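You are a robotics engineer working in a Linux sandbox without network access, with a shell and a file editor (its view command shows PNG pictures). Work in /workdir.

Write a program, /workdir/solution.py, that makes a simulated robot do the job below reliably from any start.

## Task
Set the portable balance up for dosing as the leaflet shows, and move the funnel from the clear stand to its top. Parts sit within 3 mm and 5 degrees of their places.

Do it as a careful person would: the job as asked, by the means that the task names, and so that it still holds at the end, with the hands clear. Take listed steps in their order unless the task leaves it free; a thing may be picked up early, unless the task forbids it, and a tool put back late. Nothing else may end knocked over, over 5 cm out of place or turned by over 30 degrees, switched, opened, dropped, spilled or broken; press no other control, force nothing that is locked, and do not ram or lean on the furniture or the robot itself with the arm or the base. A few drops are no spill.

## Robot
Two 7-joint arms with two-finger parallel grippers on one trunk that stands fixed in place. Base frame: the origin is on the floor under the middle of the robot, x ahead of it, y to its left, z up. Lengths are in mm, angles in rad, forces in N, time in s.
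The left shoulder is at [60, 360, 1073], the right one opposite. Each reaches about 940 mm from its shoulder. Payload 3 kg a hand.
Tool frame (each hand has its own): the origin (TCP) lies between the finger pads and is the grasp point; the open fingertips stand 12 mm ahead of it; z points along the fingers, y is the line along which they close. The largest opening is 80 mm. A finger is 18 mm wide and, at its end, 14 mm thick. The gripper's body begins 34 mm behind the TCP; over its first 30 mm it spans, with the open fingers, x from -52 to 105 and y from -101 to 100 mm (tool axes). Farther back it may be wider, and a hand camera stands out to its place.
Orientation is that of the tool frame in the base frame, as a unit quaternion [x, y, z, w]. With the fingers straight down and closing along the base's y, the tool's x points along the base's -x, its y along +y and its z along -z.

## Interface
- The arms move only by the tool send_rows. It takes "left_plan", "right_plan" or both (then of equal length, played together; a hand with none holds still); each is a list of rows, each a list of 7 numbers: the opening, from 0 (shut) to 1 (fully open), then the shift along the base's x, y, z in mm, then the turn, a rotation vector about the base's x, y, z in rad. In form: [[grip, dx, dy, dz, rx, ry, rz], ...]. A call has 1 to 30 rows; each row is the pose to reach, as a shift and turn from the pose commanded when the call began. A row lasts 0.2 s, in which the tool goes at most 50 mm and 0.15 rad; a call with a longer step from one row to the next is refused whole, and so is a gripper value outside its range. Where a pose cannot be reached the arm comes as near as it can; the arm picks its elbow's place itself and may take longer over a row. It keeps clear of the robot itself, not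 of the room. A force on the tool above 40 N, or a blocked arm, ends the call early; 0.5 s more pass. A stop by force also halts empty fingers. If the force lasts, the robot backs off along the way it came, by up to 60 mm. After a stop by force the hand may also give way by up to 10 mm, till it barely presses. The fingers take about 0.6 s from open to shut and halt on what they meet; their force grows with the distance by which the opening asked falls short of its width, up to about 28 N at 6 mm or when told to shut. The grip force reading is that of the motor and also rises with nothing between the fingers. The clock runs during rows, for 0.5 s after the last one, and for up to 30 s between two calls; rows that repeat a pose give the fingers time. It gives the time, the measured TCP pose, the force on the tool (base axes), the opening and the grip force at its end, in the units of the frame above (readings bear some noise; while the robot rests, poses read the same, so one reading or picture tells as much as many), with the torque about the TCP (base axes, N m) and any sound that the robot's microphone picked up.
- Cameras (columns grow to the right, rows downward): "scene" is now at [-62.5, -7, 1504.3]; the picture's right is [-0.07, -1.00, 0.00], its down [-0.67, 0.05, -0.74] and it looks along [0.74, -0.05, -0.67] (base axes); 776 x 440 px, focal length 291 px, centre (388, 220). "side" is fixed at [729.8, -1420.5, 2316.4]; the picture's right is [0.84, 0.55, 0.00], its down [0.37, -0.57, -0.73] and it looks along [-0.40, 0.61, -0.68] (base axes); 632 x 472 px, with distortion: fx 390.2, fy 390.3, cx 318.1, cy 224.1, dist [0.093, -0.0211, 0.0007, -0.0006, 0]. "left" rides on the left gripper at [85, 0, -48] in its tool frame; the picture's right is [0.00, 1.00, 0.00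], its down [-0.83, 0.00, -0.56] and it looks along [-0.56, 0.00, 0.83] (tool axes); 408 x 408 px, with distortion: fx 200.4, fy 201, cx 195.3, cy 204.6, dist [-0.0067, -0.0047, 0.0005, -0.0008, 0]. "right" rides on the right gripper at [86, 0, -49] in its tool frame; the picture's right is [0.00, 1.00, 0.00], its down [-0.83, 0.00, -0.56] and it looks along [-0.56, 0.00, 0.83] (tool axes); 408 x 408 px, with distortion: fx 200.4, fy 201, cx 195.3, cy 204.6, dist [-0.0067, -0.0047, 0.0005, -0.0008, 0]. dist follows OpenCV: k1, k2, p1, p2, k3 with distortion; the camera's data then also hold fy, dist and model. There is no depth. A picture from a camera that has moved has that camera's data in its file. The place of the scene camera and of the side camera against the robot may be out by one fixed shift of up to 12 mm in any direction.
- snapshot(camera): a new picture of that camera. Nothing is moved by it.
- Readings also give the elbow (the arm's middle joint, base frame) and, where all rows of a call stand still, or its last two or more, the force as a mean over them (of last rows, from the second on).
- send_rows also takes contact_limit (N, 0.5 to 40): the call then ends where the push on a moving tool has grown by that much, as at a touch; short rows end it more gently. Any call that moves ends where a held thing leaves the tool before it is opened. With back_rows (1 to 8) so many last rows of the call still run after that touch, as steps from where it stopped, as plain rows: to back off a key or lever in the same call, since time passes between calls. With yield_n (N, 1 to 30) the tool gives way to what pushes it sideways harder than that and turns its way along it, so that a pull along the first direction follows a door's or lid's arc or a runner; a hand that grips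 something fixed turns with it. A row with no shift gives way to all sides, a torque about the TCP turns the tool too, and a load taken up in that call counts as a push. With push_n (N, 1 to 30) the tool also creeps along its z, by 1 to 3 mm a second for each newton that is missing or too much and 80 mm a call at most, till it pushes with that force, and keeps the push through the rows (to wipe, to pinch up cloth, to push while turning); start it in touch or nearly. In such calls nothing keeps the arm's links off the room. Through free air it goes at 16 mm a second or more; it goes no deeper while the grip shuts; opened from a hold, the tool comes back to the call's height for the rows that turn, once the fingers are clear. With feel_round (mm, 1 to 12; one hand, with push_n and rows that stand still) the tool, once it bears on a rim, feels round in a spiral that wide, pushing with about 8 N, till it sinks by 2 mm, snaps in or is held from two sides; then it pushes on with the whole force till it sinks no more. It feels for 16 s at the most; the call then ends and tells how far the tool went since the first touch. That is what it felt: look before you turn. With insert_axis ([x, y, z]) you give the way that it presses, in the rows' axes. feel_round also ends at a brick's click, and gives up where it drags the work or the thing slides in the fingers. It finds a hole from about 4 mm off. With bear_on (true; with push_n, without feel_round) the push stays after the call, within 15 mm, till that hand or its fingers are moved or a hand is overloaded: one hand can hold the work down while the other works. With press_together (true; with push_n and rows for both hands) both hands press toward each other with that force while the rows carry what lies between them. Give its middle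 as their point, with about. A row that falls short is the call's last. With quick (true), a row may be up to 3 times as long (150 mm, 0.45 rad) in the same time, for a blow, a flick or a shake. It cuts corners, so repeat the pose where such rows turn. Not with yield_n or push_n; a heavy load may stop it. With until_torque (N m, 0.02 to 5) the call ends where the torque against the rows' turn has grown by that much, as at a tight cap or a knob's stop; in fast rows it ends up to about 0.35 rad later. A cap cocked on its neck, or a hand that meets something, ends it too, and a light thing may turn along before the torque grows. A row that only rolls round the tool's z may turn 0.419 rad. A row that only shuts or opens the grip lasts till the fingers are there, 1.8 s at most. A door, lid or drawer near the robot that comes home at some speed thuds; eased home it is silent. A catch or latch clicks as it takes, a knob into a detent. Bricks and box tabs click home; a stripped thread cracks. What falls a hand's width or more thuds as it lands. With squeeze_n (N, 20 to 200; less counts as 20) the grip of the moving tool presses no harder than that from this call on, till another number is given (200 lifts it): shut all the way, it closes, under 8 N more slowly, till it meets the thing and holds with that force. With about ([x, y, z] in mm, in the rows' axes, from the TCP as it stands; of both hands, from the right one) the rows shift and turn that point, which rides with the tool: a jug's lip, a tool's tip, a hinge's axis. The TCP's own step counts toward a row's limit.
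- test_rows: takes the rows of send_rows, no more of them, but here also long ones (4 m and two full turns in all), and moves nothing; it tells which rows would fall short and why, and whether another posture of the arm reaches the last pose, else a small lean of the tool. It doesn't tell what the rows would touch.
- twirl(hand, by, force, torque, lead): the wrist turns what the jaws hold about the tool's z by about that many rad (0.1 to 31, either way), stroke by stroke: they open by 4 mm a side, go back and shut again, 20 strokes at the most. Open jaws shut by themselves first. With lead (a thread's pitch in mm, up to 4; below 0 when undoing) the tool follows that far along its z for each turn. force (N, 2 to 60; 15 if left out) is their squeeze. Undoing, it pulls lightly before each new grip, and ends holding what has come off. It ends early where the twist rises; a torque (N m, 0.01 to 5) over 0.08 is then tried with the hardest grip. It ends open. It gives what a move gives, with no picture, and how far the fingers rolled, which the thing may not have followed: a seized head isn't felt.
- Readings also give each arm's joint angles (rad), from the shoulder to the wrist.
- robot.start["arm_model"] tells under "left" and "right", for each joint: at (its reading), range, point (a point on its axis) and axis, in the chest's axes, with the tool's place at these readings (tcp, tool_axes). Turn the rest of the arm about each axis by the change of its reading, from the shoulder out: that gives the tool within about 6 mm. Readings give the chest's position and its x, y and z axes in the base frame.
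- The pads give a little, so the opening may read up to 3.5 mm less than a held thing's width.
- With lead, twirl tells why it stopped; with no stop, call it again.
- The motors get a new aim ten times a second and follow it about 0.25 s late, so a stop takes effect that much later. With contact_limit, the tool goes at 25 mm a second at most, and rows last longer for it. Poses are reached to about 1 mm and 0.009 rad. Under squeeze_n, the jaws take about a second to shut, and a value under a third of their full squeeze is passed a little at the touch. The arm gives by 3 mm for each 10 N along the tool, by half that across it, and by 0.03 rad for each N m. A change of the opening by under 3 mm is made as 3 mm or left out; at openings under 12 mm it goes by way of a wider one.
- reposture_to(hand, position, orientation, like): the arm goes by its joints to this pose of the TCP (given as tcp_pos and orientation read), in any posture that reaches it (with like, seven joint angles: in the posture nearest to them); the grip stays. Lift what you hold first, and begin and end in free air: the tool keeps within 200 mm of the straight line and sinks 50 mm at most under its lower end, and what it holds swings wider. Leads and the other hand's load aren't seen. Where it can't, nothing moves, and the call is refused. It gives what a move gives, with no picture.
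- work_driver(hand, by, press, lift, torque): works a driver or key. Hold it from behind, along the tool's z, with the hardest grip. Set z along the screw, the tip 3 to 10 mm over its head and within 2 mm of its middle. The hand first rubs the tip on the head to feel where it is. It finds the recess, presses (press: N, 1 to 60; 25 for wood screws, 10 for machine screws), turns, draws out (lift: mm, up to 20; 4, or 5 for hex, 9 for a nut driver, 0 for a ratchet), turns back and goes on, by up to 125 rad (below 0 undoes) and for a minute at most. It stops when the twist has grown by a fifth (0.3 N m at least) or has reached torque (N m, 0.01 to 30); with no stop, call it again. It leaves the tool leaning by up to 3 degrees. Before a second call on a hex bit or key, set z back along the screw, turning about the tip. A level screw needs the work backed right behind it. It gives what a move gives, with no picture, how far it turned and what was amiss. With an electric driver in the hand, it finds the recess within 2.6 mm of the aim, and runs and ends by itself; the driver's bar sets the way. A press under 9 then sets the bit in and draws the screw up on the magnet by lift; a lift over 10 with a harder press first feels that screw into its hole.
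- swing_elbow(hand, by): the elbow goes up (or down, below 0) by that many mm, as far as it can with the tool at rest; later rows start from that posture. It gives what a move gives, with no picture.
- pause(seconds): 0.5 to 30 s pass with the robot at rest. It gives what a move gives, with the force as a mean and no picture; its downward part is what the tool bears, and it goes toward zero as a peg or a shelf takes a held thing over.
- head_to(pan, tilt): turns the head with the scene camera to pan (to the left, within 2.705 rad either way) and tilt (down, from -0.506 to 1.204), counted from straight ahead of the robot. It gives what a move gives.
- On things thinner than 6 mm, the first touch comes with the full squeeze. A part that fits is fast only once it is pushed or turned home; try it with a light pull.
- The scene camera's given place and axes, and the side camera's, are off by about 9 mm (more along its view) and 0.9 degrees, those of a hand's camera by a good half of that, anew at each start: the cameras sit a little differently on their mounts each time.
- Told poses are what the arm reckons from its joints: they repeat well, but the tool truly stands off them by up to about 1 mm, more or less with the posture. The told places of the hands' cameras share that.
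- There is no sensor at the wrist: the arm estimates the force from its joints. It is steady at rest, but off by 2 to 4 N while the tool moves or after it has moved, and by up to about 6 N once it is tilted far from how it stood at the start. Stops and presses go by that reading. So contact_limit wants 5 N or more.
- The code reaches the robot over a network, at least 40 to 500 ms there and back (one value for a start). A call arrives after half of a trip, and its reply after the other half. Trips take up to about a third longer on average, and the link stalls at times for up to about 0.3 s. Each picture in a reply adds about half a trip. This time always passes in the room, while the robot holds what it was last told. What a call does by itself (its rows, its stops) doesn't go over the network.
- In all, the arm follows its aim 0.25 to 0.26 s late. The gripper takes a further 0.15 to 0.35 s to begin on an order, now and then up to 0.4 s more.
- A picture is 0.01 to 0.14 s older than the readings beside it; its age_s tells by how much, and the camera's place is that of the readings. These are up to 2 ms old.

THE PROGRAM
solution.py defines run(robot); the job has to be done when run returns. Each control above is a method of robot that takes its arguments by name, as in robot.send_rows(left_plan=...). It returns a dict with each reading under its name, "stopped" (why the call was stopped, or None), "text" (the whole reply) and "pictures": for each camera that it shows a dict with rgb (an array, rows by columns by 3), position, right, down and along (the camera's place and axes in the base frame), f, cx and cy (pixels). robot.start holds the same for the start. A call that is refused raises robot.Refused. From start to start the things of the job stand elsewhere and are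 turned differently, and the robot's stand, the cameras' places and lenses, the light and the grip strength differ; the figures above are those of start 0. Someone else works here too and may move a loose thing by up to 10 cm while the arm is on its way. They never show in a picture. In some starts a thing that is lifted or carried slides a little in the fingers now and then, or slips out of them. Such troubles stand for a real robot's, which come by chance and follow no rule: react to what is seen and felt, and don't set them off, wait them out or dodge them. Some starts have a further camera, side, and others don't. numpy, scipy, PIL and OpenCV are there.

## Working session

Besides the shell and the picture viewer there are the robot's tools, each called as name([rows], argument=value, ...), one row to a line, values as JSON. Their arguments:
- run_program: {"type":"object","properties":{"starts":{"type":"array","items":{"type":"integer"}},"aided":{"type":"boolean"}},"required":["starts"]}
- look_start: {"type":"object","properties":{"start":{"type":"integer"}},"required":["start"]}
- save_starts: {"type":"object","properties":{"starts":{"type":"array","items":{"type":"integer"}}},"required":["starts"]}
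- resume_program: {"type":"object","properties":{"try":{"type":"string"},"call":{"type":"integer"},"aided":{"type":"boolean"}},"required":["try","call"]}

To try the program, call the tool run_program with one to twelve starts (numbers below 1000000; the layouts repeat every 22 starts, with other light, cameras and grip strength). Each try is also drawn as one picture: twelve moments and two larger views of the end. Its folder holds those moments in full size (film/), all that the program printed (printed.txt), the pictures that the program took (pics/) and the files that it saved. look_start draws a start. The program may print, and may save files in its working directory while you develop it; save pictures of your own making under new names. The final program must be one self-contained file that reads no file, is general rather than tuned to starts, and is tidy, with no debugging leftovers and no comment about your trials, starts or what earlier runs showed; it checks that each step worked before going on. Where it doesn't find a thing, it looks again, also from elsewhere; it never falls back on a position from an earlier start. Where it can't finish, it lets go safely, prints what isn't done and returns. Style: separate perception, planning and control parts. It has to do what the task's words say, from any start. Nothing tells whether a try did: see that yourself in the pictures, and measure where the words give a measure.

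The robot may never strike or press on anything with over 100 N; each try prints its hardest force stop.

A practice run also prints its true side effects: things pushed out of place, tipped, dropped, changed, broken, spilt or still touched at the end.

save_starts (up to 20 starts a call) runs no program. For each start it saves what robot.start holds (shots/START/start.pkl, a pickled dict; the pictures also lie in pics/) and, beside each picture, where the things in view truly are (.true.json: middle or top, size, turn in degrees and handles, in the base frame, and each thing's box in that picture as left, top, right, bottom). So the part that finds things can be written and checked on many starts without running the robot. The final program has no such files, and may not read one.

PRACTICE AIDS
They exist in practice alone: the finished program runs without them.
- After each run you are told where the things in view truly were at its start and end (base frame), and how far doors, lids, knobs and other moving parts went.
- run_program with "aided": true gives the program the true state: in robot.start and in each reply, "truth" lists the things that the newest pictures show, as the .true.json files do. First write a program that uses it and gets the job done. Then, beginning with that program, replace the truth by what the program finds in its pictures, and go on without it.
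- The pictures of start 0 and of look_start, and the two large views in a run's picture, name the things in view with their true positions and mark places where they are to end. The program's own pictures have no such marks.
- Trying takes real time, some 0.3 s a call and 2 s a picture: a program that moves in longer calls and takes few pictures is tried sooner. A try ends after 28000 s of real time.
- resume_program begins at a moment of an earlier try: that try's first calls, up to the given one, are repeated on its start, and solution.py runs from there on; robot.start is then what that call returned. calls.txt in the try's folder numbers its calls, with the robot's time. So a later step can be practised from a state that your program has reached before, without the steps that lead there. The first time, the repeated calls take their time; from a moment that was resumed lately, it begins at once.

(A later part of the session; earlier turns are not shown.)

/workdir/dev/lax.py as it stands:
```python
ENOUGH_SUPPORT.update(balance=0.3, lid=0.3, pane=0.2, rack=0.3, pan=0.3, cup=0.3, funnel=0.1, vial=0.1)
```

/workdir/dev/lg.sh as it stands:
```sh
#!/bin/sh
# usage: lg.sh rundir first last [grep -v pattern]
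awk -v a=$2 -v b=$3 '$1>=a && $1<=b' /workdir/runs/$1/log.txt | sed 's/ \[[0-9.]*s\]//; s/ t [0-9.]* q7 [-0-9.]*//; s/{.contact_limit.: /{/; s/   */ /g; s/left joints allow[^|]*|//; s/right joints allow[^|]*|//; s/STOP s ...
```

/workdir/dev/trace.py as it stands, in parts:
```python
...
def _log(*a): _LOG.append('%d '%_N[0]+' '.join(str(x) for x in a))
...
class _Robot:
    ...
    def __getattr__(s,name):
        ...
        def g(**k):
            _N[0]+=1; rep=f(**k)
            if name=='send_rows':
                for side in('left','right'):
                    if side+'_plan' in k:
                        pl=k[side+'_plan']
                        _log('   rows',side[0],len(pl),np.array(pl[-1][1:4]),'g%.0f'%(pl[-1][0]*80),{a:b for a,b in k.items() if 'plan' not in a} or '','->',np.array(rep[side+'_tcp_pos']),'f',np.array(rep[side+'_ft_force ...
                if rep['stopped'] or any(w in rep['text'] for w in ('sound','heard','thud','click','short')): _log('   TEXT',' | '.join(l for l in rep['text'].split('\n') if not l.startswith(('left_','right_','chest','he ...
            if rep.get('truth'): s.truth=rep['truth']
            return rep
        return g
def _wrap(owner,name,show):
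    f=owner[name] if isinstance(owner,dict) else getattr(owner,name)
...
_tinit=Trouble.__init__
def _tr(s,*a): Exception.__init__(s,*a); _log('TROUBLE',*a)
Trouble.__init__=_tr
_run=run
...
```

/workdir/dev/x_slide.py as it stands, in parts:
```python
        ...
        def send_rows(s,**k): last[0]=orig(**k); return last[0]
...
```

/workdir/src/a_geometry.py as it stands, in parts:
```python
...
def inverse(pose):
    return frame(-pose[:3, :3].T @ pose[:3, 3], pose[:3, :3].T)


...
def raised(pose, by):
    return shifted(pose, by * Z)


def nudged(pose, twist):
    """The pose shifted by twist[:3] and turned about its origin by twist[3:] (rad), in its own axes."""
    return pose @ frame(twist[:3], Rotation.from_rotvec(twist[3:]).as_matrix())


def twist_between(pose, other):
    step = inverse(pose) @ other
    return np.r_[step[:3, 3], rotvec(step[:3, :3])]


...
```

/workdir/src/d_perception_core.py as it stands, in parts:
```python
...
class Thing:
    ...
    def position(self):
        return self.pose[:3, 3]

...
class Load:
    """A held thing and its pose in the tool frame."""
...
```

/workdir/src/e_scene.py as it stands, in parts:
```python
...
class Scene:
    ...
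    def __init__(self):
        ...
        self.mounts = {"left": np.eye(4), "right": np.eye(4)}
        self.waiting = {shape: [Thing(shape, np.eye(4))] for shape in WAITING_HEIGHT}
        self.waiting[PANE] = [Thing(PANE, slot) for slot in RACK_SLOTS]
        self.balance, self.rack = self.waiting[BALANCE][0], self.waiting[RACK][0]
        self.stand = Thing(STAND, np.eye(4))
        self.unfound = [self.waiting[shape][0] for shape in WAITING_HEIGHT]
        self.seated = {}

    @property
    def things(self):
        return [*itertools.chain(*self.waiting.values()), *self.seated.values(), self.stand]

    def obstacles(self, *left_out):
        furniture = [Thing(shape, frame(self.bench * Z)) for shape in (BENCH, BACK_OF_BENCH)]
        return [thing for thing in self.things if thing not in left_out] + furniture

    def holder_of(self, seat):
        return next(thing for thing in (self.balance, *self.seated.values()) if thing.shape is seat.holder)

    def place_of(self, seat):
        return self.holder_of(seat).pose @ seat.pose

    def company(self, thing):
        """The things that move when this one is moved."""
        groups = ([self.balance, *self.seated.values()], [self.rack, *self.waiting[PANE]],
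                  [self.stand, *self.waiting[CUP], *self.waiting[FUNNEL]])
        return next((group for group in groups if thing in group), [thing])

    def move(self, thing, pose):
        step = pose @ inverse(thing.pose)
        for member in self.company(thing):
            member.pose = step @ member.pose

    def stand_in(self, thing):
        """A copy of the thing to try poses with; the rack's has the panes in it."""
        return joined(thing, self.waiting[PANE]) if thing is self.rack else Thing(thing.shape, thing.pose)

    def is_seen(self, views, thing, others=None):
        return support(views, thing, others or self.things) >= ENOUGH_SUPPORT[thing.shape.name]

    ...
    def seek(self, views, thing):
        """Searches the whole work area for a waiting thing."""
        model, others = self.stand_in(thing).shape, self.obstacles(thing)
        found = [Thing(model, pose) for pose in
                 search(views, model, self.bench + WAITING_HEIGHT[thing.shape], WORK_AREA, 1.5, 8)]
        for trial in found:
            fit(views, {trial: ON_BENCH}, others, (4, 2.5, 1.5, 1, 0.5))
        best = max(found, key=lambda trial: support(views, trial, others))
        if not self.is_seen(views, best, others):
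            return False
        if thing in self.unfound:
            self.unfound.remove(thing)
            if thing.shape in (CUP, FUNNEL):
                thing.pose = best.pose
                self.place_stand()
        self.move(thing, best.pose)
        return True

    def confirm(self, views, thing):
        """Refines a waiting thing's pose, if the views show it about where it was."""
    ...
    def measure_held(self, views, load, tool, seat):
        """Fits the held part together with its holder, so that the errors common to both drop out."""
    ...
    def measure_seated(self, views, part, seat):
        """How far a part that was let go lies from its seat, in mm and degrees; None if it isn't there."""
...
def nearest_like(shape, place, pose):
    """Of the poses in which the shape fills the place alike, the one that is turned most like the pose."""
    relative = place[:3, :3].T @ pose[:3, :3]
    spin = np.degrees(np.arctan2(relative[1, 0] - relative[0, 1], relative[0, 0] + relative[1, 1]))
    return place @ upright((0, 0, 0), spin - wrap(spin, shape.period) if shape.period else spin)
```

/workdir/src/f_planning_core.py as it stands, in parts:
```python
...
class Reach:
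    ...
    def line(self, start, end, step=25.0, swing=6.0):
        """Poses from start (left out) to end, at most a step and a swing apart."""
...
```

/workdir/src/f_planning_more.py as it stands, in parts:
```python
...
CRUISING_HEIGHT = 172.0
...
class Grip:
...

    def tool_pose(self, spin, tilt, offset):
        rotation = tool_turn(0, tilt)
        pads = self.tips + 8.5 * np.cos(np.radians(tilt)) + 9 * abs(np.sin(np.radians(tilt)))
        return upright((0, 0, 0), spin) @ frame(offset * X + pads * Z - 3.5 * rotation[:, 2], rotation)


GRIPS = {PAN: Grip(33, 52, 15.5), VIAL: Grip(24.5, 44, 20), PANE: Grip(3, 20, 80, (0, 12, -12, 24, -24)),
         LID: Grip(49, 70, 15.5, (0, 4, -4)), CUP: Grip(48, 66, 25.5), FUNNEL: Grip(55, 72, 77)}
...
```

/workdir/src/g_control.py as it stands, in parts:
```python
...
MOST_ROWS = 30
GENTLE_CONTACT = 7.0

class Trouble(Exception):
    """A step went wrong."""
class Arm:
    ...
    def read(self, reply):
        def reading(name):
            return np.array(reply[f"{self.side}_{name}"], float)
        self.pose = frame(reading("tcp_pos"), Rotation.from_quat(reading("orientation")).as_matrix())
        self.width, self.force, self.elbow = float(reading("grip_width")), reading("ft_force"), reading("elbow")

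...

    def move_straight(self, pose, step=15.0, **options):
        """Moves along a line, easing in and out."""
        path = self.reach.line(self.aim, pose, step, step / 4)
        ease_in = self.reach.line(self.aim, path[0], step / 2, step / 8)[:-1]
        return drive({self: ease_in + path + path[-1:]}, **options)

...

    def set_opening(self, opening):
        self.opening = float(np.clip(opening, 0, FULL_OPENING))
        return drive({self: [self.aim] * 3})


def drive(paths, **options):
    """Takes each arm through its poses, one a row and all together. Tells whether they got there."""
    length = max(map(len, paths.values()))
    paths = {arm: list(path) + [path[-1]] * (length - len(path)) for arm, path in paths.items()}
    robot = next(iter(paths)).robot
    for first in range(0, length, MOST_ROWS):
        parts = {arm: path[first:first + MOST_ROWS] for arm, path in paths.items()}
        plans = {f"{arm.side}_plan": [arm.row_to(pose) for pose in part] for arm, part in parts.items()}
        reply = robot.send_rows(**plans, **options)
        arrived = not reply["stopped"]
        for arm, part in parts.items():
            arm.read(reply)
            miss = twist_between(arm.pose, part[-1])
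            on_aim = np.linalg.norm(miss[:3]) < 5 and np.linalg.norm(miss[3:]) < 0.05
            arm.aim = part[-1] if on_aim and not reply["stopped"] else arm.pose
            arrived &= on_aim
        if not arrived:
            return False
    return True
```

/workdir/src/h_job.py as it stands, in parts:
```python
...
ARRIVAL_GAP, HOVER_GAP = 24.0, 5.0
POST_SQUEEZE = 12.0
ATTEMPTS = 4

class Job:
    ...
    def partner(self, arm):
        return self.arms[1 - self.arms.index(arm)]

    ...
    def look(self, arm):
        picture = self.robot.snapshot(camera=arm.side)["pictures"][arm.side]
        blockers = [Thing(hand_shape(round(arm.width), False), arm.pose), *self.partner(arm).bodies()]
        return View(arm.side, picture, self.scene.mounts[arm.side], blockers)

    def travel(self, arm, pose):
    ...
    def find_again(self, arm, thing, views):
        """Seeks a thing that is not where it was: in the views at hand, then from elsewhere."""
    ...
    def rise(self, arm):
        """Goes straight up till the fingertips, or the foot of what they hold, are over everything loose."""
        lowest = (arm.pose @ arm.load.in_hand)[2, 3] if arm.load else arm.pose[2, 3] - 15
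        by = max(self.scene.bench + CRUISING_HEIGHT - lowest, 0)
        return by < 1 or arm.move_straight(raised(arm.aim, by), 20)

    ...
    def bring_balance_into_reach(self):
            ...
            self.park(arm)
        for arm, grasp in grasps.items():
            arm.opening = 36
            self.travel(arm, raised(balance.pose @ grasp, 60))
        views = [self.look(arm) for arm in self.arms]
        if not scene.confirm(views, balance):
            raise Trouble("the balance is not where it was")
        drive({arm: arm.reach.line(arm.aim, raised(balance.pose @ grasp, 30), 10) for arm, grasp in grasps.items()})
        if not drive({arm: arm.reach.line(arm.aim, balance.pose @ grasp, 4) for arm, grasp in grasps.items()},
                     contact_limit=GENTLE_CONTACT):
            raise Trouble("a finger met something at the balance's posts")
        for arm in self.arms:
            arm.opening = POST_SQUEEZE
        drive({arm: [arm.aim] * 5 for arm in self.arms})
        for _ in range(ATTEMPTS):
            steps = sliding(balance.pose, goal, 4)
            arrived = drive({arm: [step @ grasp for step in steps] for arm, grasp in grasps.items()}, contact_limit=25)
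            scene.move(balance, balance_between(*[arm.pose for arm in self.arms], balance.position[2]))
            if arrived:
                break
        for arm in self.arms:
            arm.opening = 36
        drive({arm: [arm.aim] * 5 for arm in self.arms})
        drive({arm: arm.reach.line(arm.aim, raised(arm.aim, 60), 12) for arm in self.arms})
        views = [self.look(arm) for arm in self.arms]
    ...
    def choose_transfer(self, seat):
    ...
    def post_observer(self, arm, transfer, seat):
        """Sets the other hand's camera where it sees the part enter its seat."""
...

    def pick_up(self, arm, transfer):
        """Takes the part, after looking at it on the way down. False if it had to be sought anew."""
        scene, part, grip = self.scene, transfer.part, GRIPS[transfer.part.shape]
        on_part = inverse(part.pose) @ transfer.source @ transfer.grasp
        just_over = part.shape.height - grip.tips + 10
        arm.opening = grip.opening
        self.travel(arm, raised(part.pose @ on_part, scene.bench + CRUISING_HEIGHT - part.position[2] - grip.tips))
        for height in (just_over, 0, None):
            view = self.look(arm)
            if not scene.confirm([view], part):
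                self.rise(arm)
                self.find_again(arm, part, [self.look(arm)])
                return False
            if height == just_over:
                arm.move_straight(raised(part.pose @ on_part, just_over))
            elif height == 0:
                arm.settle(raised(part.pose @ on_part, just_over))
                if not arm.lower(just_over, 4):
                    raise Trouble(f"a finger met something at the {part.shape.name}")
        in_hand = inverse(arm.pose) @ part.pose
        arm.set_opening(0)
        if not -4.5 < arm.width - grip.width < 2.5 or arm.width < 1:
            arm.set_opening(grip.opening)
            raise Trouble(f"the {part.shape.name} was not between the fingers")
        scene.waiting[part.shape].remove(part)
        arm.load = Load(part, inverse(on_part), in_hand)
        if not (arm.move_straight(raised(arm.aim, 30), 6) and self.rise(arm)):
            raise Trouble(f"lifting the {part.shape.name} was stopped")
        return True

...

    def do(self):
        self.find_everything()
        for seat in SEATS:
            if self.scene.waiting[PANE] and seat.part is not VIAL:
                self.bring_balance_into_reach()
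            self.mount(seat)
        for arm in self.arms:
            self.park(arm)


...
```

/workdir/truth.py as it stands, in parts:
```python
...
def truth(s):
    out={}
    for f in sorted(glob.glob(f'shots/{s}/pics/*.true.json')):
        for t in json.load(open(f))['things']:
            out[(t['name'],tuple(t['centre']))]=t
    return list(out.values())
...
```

View /workdir/v/a.png

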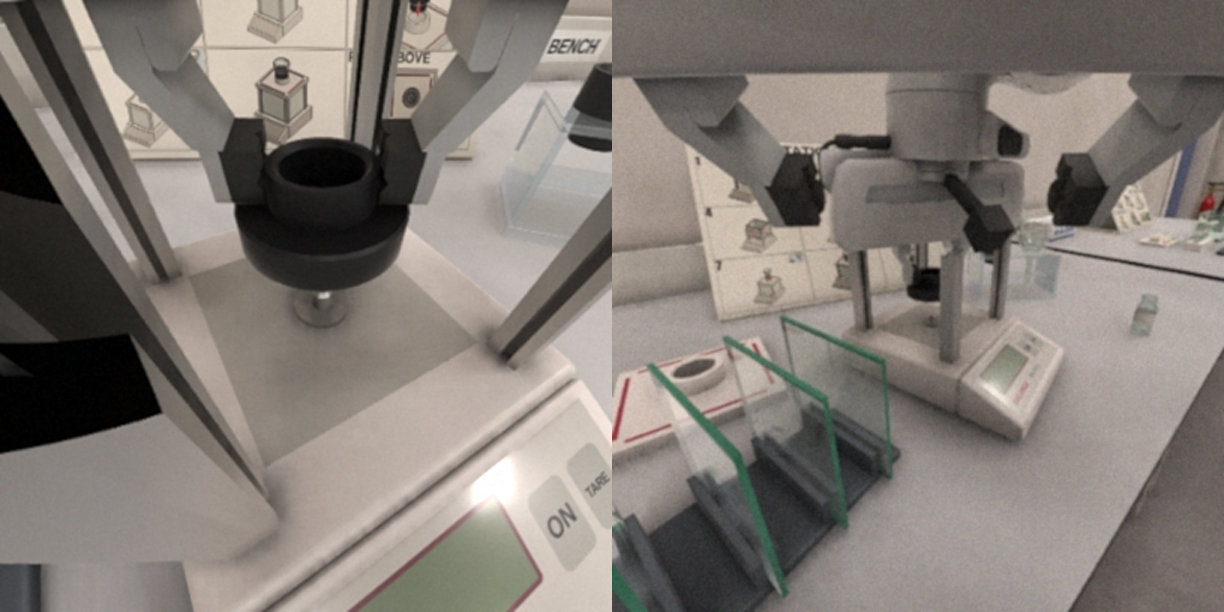

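```bash
cd /workdir && python3 - <<'EOF'
p='src/g_control.py'; s=open(p).read()
a=s.index('    def move_straight'); b=s.index('    def set_opening')
s=s[:a]+'''    @property
    def lost_load(self):
        return self.load is not None and not GRIPS[self.load.thing.shape].is_met_by(self.width)

    def feel_to(self, pose, step, limit=GENTLE_CONTACT):
        """Moves along a line, easing in and out. Tells whether it got there without meeting anything."""
        path = self.reach.line(self.aim, pose, step, max(step / 4, 1))
        ease_in = self.reach.line(self.aim, path[0], step / 2, max(step / 8, 1))[:-1]
        return drive({self: ease_in + path + path[-1:]}, limit)

    def move_to(self, pose, step=5.0, limit=FIRM_CONTACT):
        if not self.feel_to(pose, step, limit):
            raise Trouble(f"the {self.side} arm met something")

    def settle(self, pose):
        """Moves to the pose, and takes out what is left between it and the measured one."""
        self.move_to(pose)
        for _ in range(3):
            miss = twist_between(self.pose, pose)
            if np.linalg.norm(miss[:3]) < 0.6 and np.degrees(np.linalg.norm(miss[3:])) < 0.25:
                break
            self.move_to(nudged(self.aim, miss))

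'''+s[b:]
s=s.replace("GENTLE_CONTACT = 7.0","GENTLE_CONTACT, FIRM_CONTACT = 7.0, 12.0")
s=s.replace("def drive(paths, **options):","def drive(paths, limit=None):")
s=s.replace("        reply = robot.send_rows(**plans, **options)\n",'''        try:
            reply = robot.send_rows(**plans, **({"contact_limit": limit} if limit else {}))
        except robot.Refused as refusal:
            raise Trouble(f"a move was refused: {refusal}") from refusal
''')
s=s.replace('''            arrived &= on_aim
''','''            arrived &= on_aim
            if arm.lost_load:
                raise Trouble(f"the {arm.load.thing.shape.name} slipped out of the fingers")
''')
s=s.replace("        return drive({self: [self.aim] * 3})","        drive({self: [self.aim] * 3})")
open(p,'w').write(s)

p='src/f_planning_more.py'; s=open(p).read()
s=s.replace('''    def tool_pose(self''','''    def is_met_by(self, width):
        return max(self.width - 4.5, 1) < width < self.width + 2.5

    def tool_pose(self''')
open(p,'w').write(s)

p='src/e_scene.py'; s=open(p).read()
s=s.replace("        self.move(thing, best.pose)\n","        self.move(thing, nearest_like(model, best.pose, thing.pose))\n")
open(p,'w').write(s)

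p='src/h_job.py'; s=open(p).read()
s=s.replace("return by < 1 or arm.move_straight(raised(arm.aim, by), 20)","if by > 1:\n            arm.move_to(raised(arm.aim, by), 20, None)")
s=s.replace('''for arm, grasp in grasps.items()},
                     contact_limit=GENTLE_CONTACT):''','''for arm, grasp in grasps.items()},
                     GENTLE_CONTACT):''').replace("grasps.items()}, contact_limit=25)","grasps.items()}, 25)")
a=s.index('    def pick_up'); b=s.index('    def do(self)')
s=s[:a]+'''    def sight(self, arm, part):
        if not self.scene.confirm([self.look(arm)], part):
            raise Trouble(f"the {part.shape.name} is not where it was")

    def pick_up(self, arm, transfer):
        """Takes the part, looking at it again and again on the way down."""
        scene, part, grip = self.scene, transfer.part, GRIPS[transfer.part.shape]
        part.pose = transfer.source
        just_over = part.shape.height - grip.tips + 10
        cruising = scene.bench + CRUISING_HEIGHT - part.position[2] - grip.tips
        arm.opening = grip.opening
        self.travel(arm, raised(part.pose @ transfer.grasp, cruising))
        self.sight(arm, part)
        arm.move_to(raised(part.pose @ transfer.grasp, just_over), 15, None)
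        self.sight(arm, part)
        arm.settle(raised(part.pose @ transfer.grasp, just_over))
        arm.move_to(raised(arm.aim, -just_over), 4, GENTLE_CONTACT)
        self.sight(arm, part)
        load = Load(part, inverse(transfer.grasp), inverse(arm.pose) @ part.pose)
        arm.set_opening(0)
        if not grip.is_met_by(arm.width):
            raise Trouble(f"the {part.shape.name} was not between the fingers")
        scene.waiting[part.shape].remove(part)
        arm.load = load
        arm.move_to(raised(arm.aim, 30), 5)
        self.rise(arm)

    def line_up(self, arm, seat):
        """Brings the held part just over its seat, as both cameras see it."""
        scene, load = self.scene, arm.load
        for _ in range(5):
            views = [self.look(arm), self.look(self.partner(arm))]
            if not scene.measure_held(views, load, arm.pose, seat):
                raise Trouble(f"the {seat.part.name} is not in the hand as it should be")
            hover = raised(nearest_like(seat.part, scene.place_of(seat), load.thing.pose), seat.depth + HOVER_GAP)
            miss = twist_between(load.thing.pose, hover)
            if np.linalg.norm(miss[:2]) < 0.8 and abs(miss[2]) < 2 and np.degrees(np.linalg.norm(miss[3:])) < 0.7:
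                break
            arm.settle(hover @ inverse(load.in_hand))

    def put_in(self, arm, transfer, seat):
        """Carries the held part to its seat and lowers it in."""
        scene, load = self.scene, arm.load

        def height():
            return (arm.pose @ load.in_hand)[2, 3] - scene.place_of(seat)[2, 3]

        arrival = raised(nearest_like(seat.part, scene.place_of(seat), transfer.goal), seat.depth + ARRIVAL_GAP)
        high = raised(arrival, max(scene.bench + CRUISING_HEIGHT - arrival[2, 3], 0))
        self.travel(arm, high @ inverse(load.in_hand))
        arm.move_to(arrival @ inverse(load.in_hand))
        for _ in range(ATTEMPTS):
            self.line_up(arm, seat)
            top = arm.aim
            if arm.feel_to(raised(top, -min(height(), HOVER_GAP + 8)), 1.5) and height() > 1:
                arm.feel_to(raised(arm.aim, -height()), 3, 10)
            if height() < min(seat.depth / 2, 8):
                return
            arm.move_to(top)
        raise Trouble(f"the {seat.part.name} would not go in")

    def let_go(self, arm):
        """Opens the fingers and draws them off the part, which is handed back."""
        load, arm.load = arm.load, None
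        part, grip = load.thing, GRIPS[load.thing.shape]
        part.pose = arm.pose @ load.in_hand
        arm.set_opening(grip.opening)
        arm.move_to(raised(arm.aim, part.shape.height - grip.tips + 35))
        return part

    def recover(self, arm, transfer):
        """Frees the hand after a step went wrong, and finds out where the part is now."""
        scene, part = self.scene, transfer.part
        if arm.load and not arm.lost_load:
            self.rise(arm)
            over = arm.load.thing.pose = arm.pose @ arm.load.in_hand
            self.travel(arm, raised(transfer.source, over[2, 3] - transfer.source[2, 3]) @ inverse(arm.load.in_hand))
            arm.feel_to(transfer.source @ inverse(arm.load.in_hand), 5)
            self.let_go(arm)
        arm.load = None
        if part not in scene.waiting[part.shape]:
            part.pose = transfer.source
            scene.waiting[part.shape].append(part)
        arm.set_opening(GRIPS[part.shape].opening)
        self.rise(arm)
        self.find_again(arm, part, [self.look(arm)])

    def mount(self, seat):
        for _ in range(ATTEMPTS):
            arm, transfer = self.choose_transfer(seat)
            try:
                self.post_observer(arm, transfer, seat)
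                self.pick_up(arm, transfer)
                self.put_in(arm, transfer, seat)
                part = self.let_go(arm)
            except Trouble as trouble:
                print(f"Trying again, as {trouble}.")
                self.recover(arm, transfer)
                continue
            miss = self.scene.measure_seated([self.look(arm), self.look(self.partner(arm))], part, seat)
            self.scene.seated[seat] = part
            self.rise(arm)
            return
        raise Trouble(f"could not take the {seat.part.name}")

'''+s[b:]
s=s.replace("ATTEMPTS = 4","ATTEMPTS = 5")
open(p,'w').write(s)
p='dev/trace.py'; s=open(p).read()
s=s.replace("def _tr(s,*a): Exception.__init__(s,*a); _log('TROUBLE',*a)","def _tr(s,*a): Exception.__init__(s,*a); _log('TROUBLE',*a)\ndef print(*a): _log('PRINT',*a)")
s=s.replace("            if rep.get('truth'): s.truth=rep['truth']","            if rep.get('truth'):\n                s.truth=rep['truth']; tr=s.truth if isinstance(s.truth,list) else s.truth.get('things',[])\n                odd=[(t['name'],t['centre'],t['yaw'],t.get('tilt')) for t in tr if (t.get('tilt') or 0)>8 and 'leaflet' not in t['name']]\n                if odd: _log('ODD',odd)")
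open(p,'w').write(s)
EOF
dev/build.sh dev/lax.py dev/trace.py && echo ok
```

```text
ok
```

run_program(starts=[1,2,3,4], aided=true)

```text
start 1: the program ran to its end; ended at 562 s after 348 calls; force stops 0; side effects: none; picture: runs/019_start1/film.png
truly, at the start (base frame, mm): black vial pan middle [615.0, -124.0, 738.0], turned -93.0 degrees; dosing vial middle [635.0, -288.0, 753.0], turned -89.0 degrees; glass pane middle [684.0, 237.0, 782.0], turned 15.0 degrees; glass pane middle [695.0, 199.0, 782.0], turned 15.0 degrees; glass pane middle [705.0, 160.0, 782.0], turned 15.0 degrees; glass pane middle [716.0, 122.0, 782.0], turned 15.0 degrees; shield lid middle [879.0, 203.0, 740.0], turned -91.0 degrees; black funnel cup middle [870.0, -246.0, 810.0], turned -120.0 degrees; powder funnel middle [835.0, -306.0, 795.0], turned -120.0 degrees; pane rack middle [700.0, 180.0, 739.0], turned -75.0 degrees; clear stand middle [852.0, -277.0, 767.0], turned -120.0 degrees; portable balance middle [780.0, -50.0, 798.0], turned -90.0 degrees
truly, at the end (base frame, mm): black vial pan middle [778.0, -25.0, 787.0], turned -81.0 degrees; dosing vial middle [778.0, -26.0, 816.0], turned -45.0 degrees; glass pane middle [724.0, -41.0, 820.0], turned -74.0 degrees; glass pane middle [795.0, -80.0, 820.0], turned 16.0 degrees; glass pane middle [833.0, -9.0, 820.0], turned -74.0 degrees; glass pane middle [763.0, 30.0, 820.0], turned -164.0 degrees; shield lid middle [778.0, -25.0, 880.0], turned -74.0 degrees; black funnel cup middle [779.0, -24.0, 896.0], turned -119.0 degrees; powder funnel middle [779.0, -24.0, 894.0], turned -119.0 degrees; portable balance middle [750.0, -34.0, 798.0], turned -74.0 degrees; pane rack middle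 [700.0, 179.0, 739.0], turned -75.0 degrees; clear stand middle [852.0, -275.0, 767.0], turned -120.0 degrees; leaflet middle [1113.0, -57.0, 858.0], turned -100.0 degrees

start 2: the program ran to its end; ended at 725 s after 473 calls; force stops 0; side effects: none; picture: runs/019_start2/film.png
truly, at the start (base frame, mm): black vial pan middle [733.0, -240.0, 738.0], turned -108.0 degrees; dosing vial middle [735.0, -334.0, 753.0], turned -81.0 degrees; glass pane middle [737.0, 205.0, 782.0], turned -14.0 degrees; glass pane middle [728.0, 167.0, 782.0], turned -14.0 degrees; glass pane middle [719.0, 128.0, 782.0], turned -14.0 degrees; glass pane middle [709.0, 89.0, 782.0], turned -14.0 degrees; shield lid middle [909.0, 225.0, 740.0], turned -84.0 degrees; black funnel cup middle [842.0, -305.0, 810.0], turned -71.0 degrees; powder funnel middle [865.0, -371.0, 795.0], turned -71.0 degrees; pane rack middle [723.0, 147.0, 739.0], turned -104.0 degrees; clear stand middle [854.0, -339.0, 767.0], turned -71.0 degrees; portable balance middle [780.0, -50.0, 798.0], turned -90.0 degrees
truly, at the end (base frame, mm): black vial pan middle [775.0, -32.0, 787.0], turned -150.0 degrees; dosing vial middle [775.0, -32.0, 816.0], turned -65.0 degrees; glass pane middle [721.0, -47.0, 820.0], turned -74.0 degrees; glass pane middle [791.0, -86.0, 820.0], turned 16.0 degrees; glass pane middle [760.0, 23.0, 820.0], turned 15.0 degrees; glass pane middle [830.0, -16.0, 820.0], turned -74.0 degrees; shield lid middle [916.0, 226.0, 740.0], turned -84.0 degrees; black funnel cup middle [842.0, -305.0, 810.0], turned -71.0 degrees; powder funnel middle [865.0, -371.0, 795.0], turned -71.0 degrees; pane rack middle [724.0, 148.0, 739.0], turned -104.0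 degrees; wash bottle middle [1150.0, 429.0, 830.0], turned -86.0 degrees; portable balance middle [747.0, -39.0, 798.0], turned -74.0 degrees; leaflet middle [1122.0, -65.0, 858.0], turned -89.0 degrees; clear stand middle [854.0, -339.0, 767.0], turned -71.0 degrees

start 3: the program ran to its end; ended at 612 s after 328 calls; force stops 0; side effects: none; picture: runs/019_start3/film.png
truly, at the start (base frame, mm): black vial pan middle [716.0, -259.0, 738.0], turned -91.0 degrees; dosing vial middle [661.0, -342.0, 753.0], turned -124.0 degrees; glass pane middle [626.0, 237.0, 782.0], turned 5.0 degrees; glass pane middle [629.0, 197.0, 782.0], turned 5.0 degrees; glass pane middle [633.0, 157.0, 782.0], turned 5.0 degrees; glass pane middle [636.0, 117.0, 782.0], turned 5.0 degrees; shield lid middle [834.0, 223.0, 740.0], turned -53.0 degrees; black funnel cup middle [858.0, -306.0, 810.0], turned -122.0 degrees; powder funnel middle [821.0, -366.0, 795.0], turned -122.0 degrees; pane rack middle [631.0, 177.0, 739.0], turned -85.0 degrees; clear stand middle [839.0, -337.0, 767.0], turned -122.0 degrees; portable balance middle [780.0, -50.0, 798.0], turned -90.0 degrees
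truly, at the end (base frame, mm): black vial pan middle [779.0, -26.0, 787.0], turned -76.0 degrees; dosing vial middle [780.0, -26.0, 816.0], turned -109.0 degrees; glass pane middle [763.0, 28.0, 820.0], turned 16.0 degrees; glass pane middle [724.0, -41.0, 820.0], turned -74.0 degrees; glass pane middle [795.0, -81.0, 820.0], turned 16.0 degrees; glass pane middle [834.0, -11.0, 820.0], turned -74.0 degrees; shield lid middle [779.0, -27.0, 880.0], turned -74.0 degrees; black funnel cup middle [779.0, -27.0, 896.0], turned -137.0 degrees; powder funnel middle [779.0, -27.0, 894.0], turned -121.0 degrees; pane rack middle [631.0, 177.0, 739.0], turned -86.0 degrees; clear stand middle [839.0, -337.0, 767.0], turned -122.0 degrees

start 4: the program ran to its end; ended at 585 s after 350 calls; force stops 0; side effects: none; picture: runs/019_start4/film.png
truly, at the start (base frame, mm): black vial pan middle [746.0, -252.0, 738.0], turned -114.0 degrees; dosing vial middle [664.0, -289.0, 753.0], turned -85.0 degrees; glass pane middle [668.0, 269.0, 782.0], turned -1.0 degrees; glass pane middle [667.0, 229.0, 782.0], turned -1.0 degrees; glass pane middle [666.0, 189.0, 782.0], turned -1.0 degrees; glass pane middle [666.0, 149.0, 782.0], turned -1.0 degrees; shield lid middle [839.0, 243.0, 740.0], turned -109.0 degrees; black funnel cup middle [849.0, -259.0, 810.0], turned -95.0 degrees; powder funnel middle [843.0, -329.0, 795.0], turned -95.0 degrees; pane rack middle [667.0, 209.0, 739.0], turned -91.0 degrees; clear stand middle [846.0, -295.0, 767.0], turned -95.0 degrees; portable balance middle [780.0, -50.0, 798.0], turned -90.0 degrees
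truly, at the end (base frame, mm): black vial pan middle [780.0, -24.0, 787.0], turned -97.0 degrees; dosing vial middle [780.0, -25.0, 816.0], turned -68.0 degrees; glass pane middle [797.0, -79.0, 820.0], turned 16.0 degrees; glass pane middle [835.0, -9.0, 820.0], turned -74.0 degrees; glass pane middle [726.0, -40.0, 820.0], turned -74.0 degrees; glass pane middle [764.0, 30.0, 820.0], turned 16.0 degrees; shield lid middle [781.0, -25.0, 880.0], turned -74.0 degrees; black funnel cup middle [782.0, -25.0, 896.0], turned -139.0 degrees; powder funnel middle [782.0, -25.0, 894.0], turned -93.0 degrees; pane rack middle [667.0, 213.0, 739.0], turned -91.0 degrees; clear stand middle [847.0, -296.0, 767.0], turned -95.0 degrees
```

```bash
cd /workdir; for s in 1 2 3 4; do echo "== $s"; dev/lg.sh 019_start$s 0 999 | grep 'TROUBLE\|STOP\|ODD\|heard\|measure_seated\|Stopped' | cut -c1-150; done
```

```text
== 1
75 measure_seated the pan on the spindle [0.2 0.5] [-0.2 0.2 0. 0.4 -0.2 0. ]
106 measure_seated the vial in the pan [2.7 1.1] [-1.2 -0.1 2.1 -0.6 -0.9 0. ]
135 measure_seated the back pane in its slots [0.5 0.3] [ 0.2 0.2 0.4 -0. 0. -0.3]
169 measure_seated the right pane in its slots [1.2 1.9] [-0. 2.7 -0.4 1.9 -0.3 -0.3]
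202 measure_seated the front pane in its slots [1.5 2. ] [ 0.3 3.1 -0.4 1.9 -0.3 -0.2]
233 measure_seated the left pane in its slots [0.7 0.6] [-0.4 -0.9 -0.5 -0.4 0.4 -0.2]
265 measure_seated the lid on the posts [0.7 0.2] [-0.1 -0.6 0.2 0.1 -0.1 0.1]
300 measure_seated the cup in the lid's collar [0.9 1.5] [ 1. 0.8 -0.2 0.2 -1.4 0. ]
346 TROUBLE the right arm met something
348 TROUBLE the funnel or its place is out of reach
348 PRINT Stopped: the funnel or its place is out of reach
== 2
83 rows r 11 [ 0. 0. -13.] g0 {7.0} -> [775.6 -32.2 809.3] f [0.3 0.4 0.5] w 32.5 STOP 10 (right hand): the force on the tool changed by as much as wa
93 rows r 11 [ 0. 0. -13.] g0 {7.0} -> [775.5 -32.4 808.4] f [ 0.1 -0.4 -0.7] w 32.5 STOP 11 (right hand): the force on the tool changed by as much as
103 rows r 11 [ 0. 0. -13.] g0 {7.0} -> [775.6 -32.2 809.5] f [0.3 0.1 3. ] w 32.5 STOP 11 (right hand): the force on the tool changed by as much as w
107 rows r 11 [ 0. 0. -13.] g0 {7.0} -> [775.7 -32.4 809.4] f [-1.1 -0.4 1.3] w 32.5 STOP 11 (right hand): the force on the tool changed by as much as
111 rows r 11 [ 0. 0. -13.] g0 {7.0} -> [775.6 -32.4 808.9] f [-1.5 1.5 1.6] w 32.5 STOP 11 (right hand): the force on the tool changed by as much as 
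112 TROUBLE the pan would not go in
116 rows r 7 [ 0. 0. -29.4] g0 {7.0} -> [ 731.6 -241.1 760. ] f [-1.3 1.5 0.5] w 32.0 STOP 7 (right hand): the force on the tool changed by as much as
151 rows r 11 [ 0. 0. -13.] g0 {7.0} -> [775.6 -31.2 814.6] f [-1.3 -0.4 2.8] w 32.0 STOP 11 (right hand): the force on the tool changed by as much as
155 rows r 11 [ 0. 0. -13.] g0 {7.0} -> [775.8 -30.9 815. ] f [-0.2 -0.2 1.3] w 32.0 STOP 11 (right hand): the force on the tool changed by as much as
165 rows r 11 [ 0. 0. -13.] g0 {7.0} -> [775.4 -31.1 814.4] f [ 0.8 1. -0.2] w 32.0 STOP 11 (right hand): the force on the tool changed by as much as 
180 measure_seated the pan on the spindle [1.6 2.4] [ 1. -0.1 -0.8 1.9 1.5 0. ]
209 measure_seated the vial in the pan [2. 1.3] [-0.7 -0.9 1.9 -1.2 0.5 -0. ]
236 measure_seated the back pane in its slots [0.5 0.4] [ 0.3 -0.6 0.3 -0.3 -0.1 -0. ]
246 rows l 9 [ 0. 0. 30.] g0 {12.0} -> [705.2 131.3 855.1] f [ 0.2 -1.3 -0.4] w 0.0 STOP 8 (left hand): the held thing left the tool; the commanded po
246 TROUBLE the pane slipped out of the fingers
279 measure_seated the right pane in its slots [0.6 0.6] [-0.5 0.9 -0.3 0.6 0. -0.1]
306 measure_seated the front pane in its slots [0.5 0.6] [ 0.2 1. -0.1 0.6 -0.1 -0.1]
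334 measure_seated the left pane in its slots [0.3 0.8] [-0.8 0.2 -0.2 0.2 0.6 -0.4]
357 TROUBLE the lid is not in the hand as it should be
383 TROUBLE the lid is not in the hand as it should be
410 TROUBLE the lid is not in the hand as it should be
437 TROUBLE the lid is not in the hand as it should be
464 TROUBLE the lid is not in the hand as it should be
473 TROUBLE could not take the lid
473 PRINT Stopped: could not take the lid
== 3
72 measure_seated the pan on the spindle [0.2 0.7] [ 0. 0.1 0.1 -0.2 -0.7 -0. ]
98 measure_seated the vial in the pan [1.7 0.2] [ 0.8 -0.3 1.5 -0.2 0. 0. ]
136 measure_seated the back pane in its slots [0.4 0.4] [ 0.4 0.2 0.2 -0.2 -0.3 -0. ]
173 measure_seated the right pane in its slots [1. 1.6] [ 0.4 2.1 -0.6 1.5 -0.6 -0.1]
210 measure_seated the front pane in its slots [1.3 1.6] [ 0.1 2.6 -0.4 1.6 -0.1 -0.1]
239 measure_seated the left pane in its slots [0.2 1.1] [-1. 0.2 0.1 0.3 1. -0.1]
268 measure_seated the lid on the posts [0.5 0.2] [ 0.1 -0.5 -0.2 -0.2 0.1 -0.1]
295 measure_seated the cup in the lid's collar [0.5 0.3] [-0.1 -0. 0.5 0.3 -0.1 -0. ]
326 measure_seated the funnel in the cup [3.9 1.3] [ 3. -0.6 3.3 -0.3 -1.2 0. ]
== 4
74 measure_seated the pan on the spindle [0.4 0.6] [-0.2 -0. 0.2 -0.3 -0.5 -0. ]
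111 measure_seated the vial in the pan [2. 0.6] [ 0.3 -0.8 1.8 0.1 -0.6 0. ]
147 measure_seated the back pane in its slots [0.7 0.3] [ 0.7 0.1 0.4 0.1 -0.2 -0.1]
198 measure_seated the right pane in its slots [0.3 1.2] [ 0.7 0.6 -0.3 0.6 -1. -0.2]
224 measure_seated the front pane in its slots [1.8 2. ] [ 1. 3.1 -0.5 1.6 -1.2 0. ]
266 measure_seated the left pane in its slots [0.1 0.2] [ 0.1 0. 0.1 0. -0.2 -0.1]
295 measure_seated the lid on the posts [0.3 0.2] [ 0. 0.2 0.2 -0.1 0.1 -0. ]
320 measure_seated the cup in the lid's collar [0.4 0.2] [-0.2 0.1 0.3 -0.1 -0.1 -0. ]
348 measure_seated the funnel in the cup [4.5 1. ] [ 2.4 -1.6 4. -0.7 -0.8 -0. ]
```

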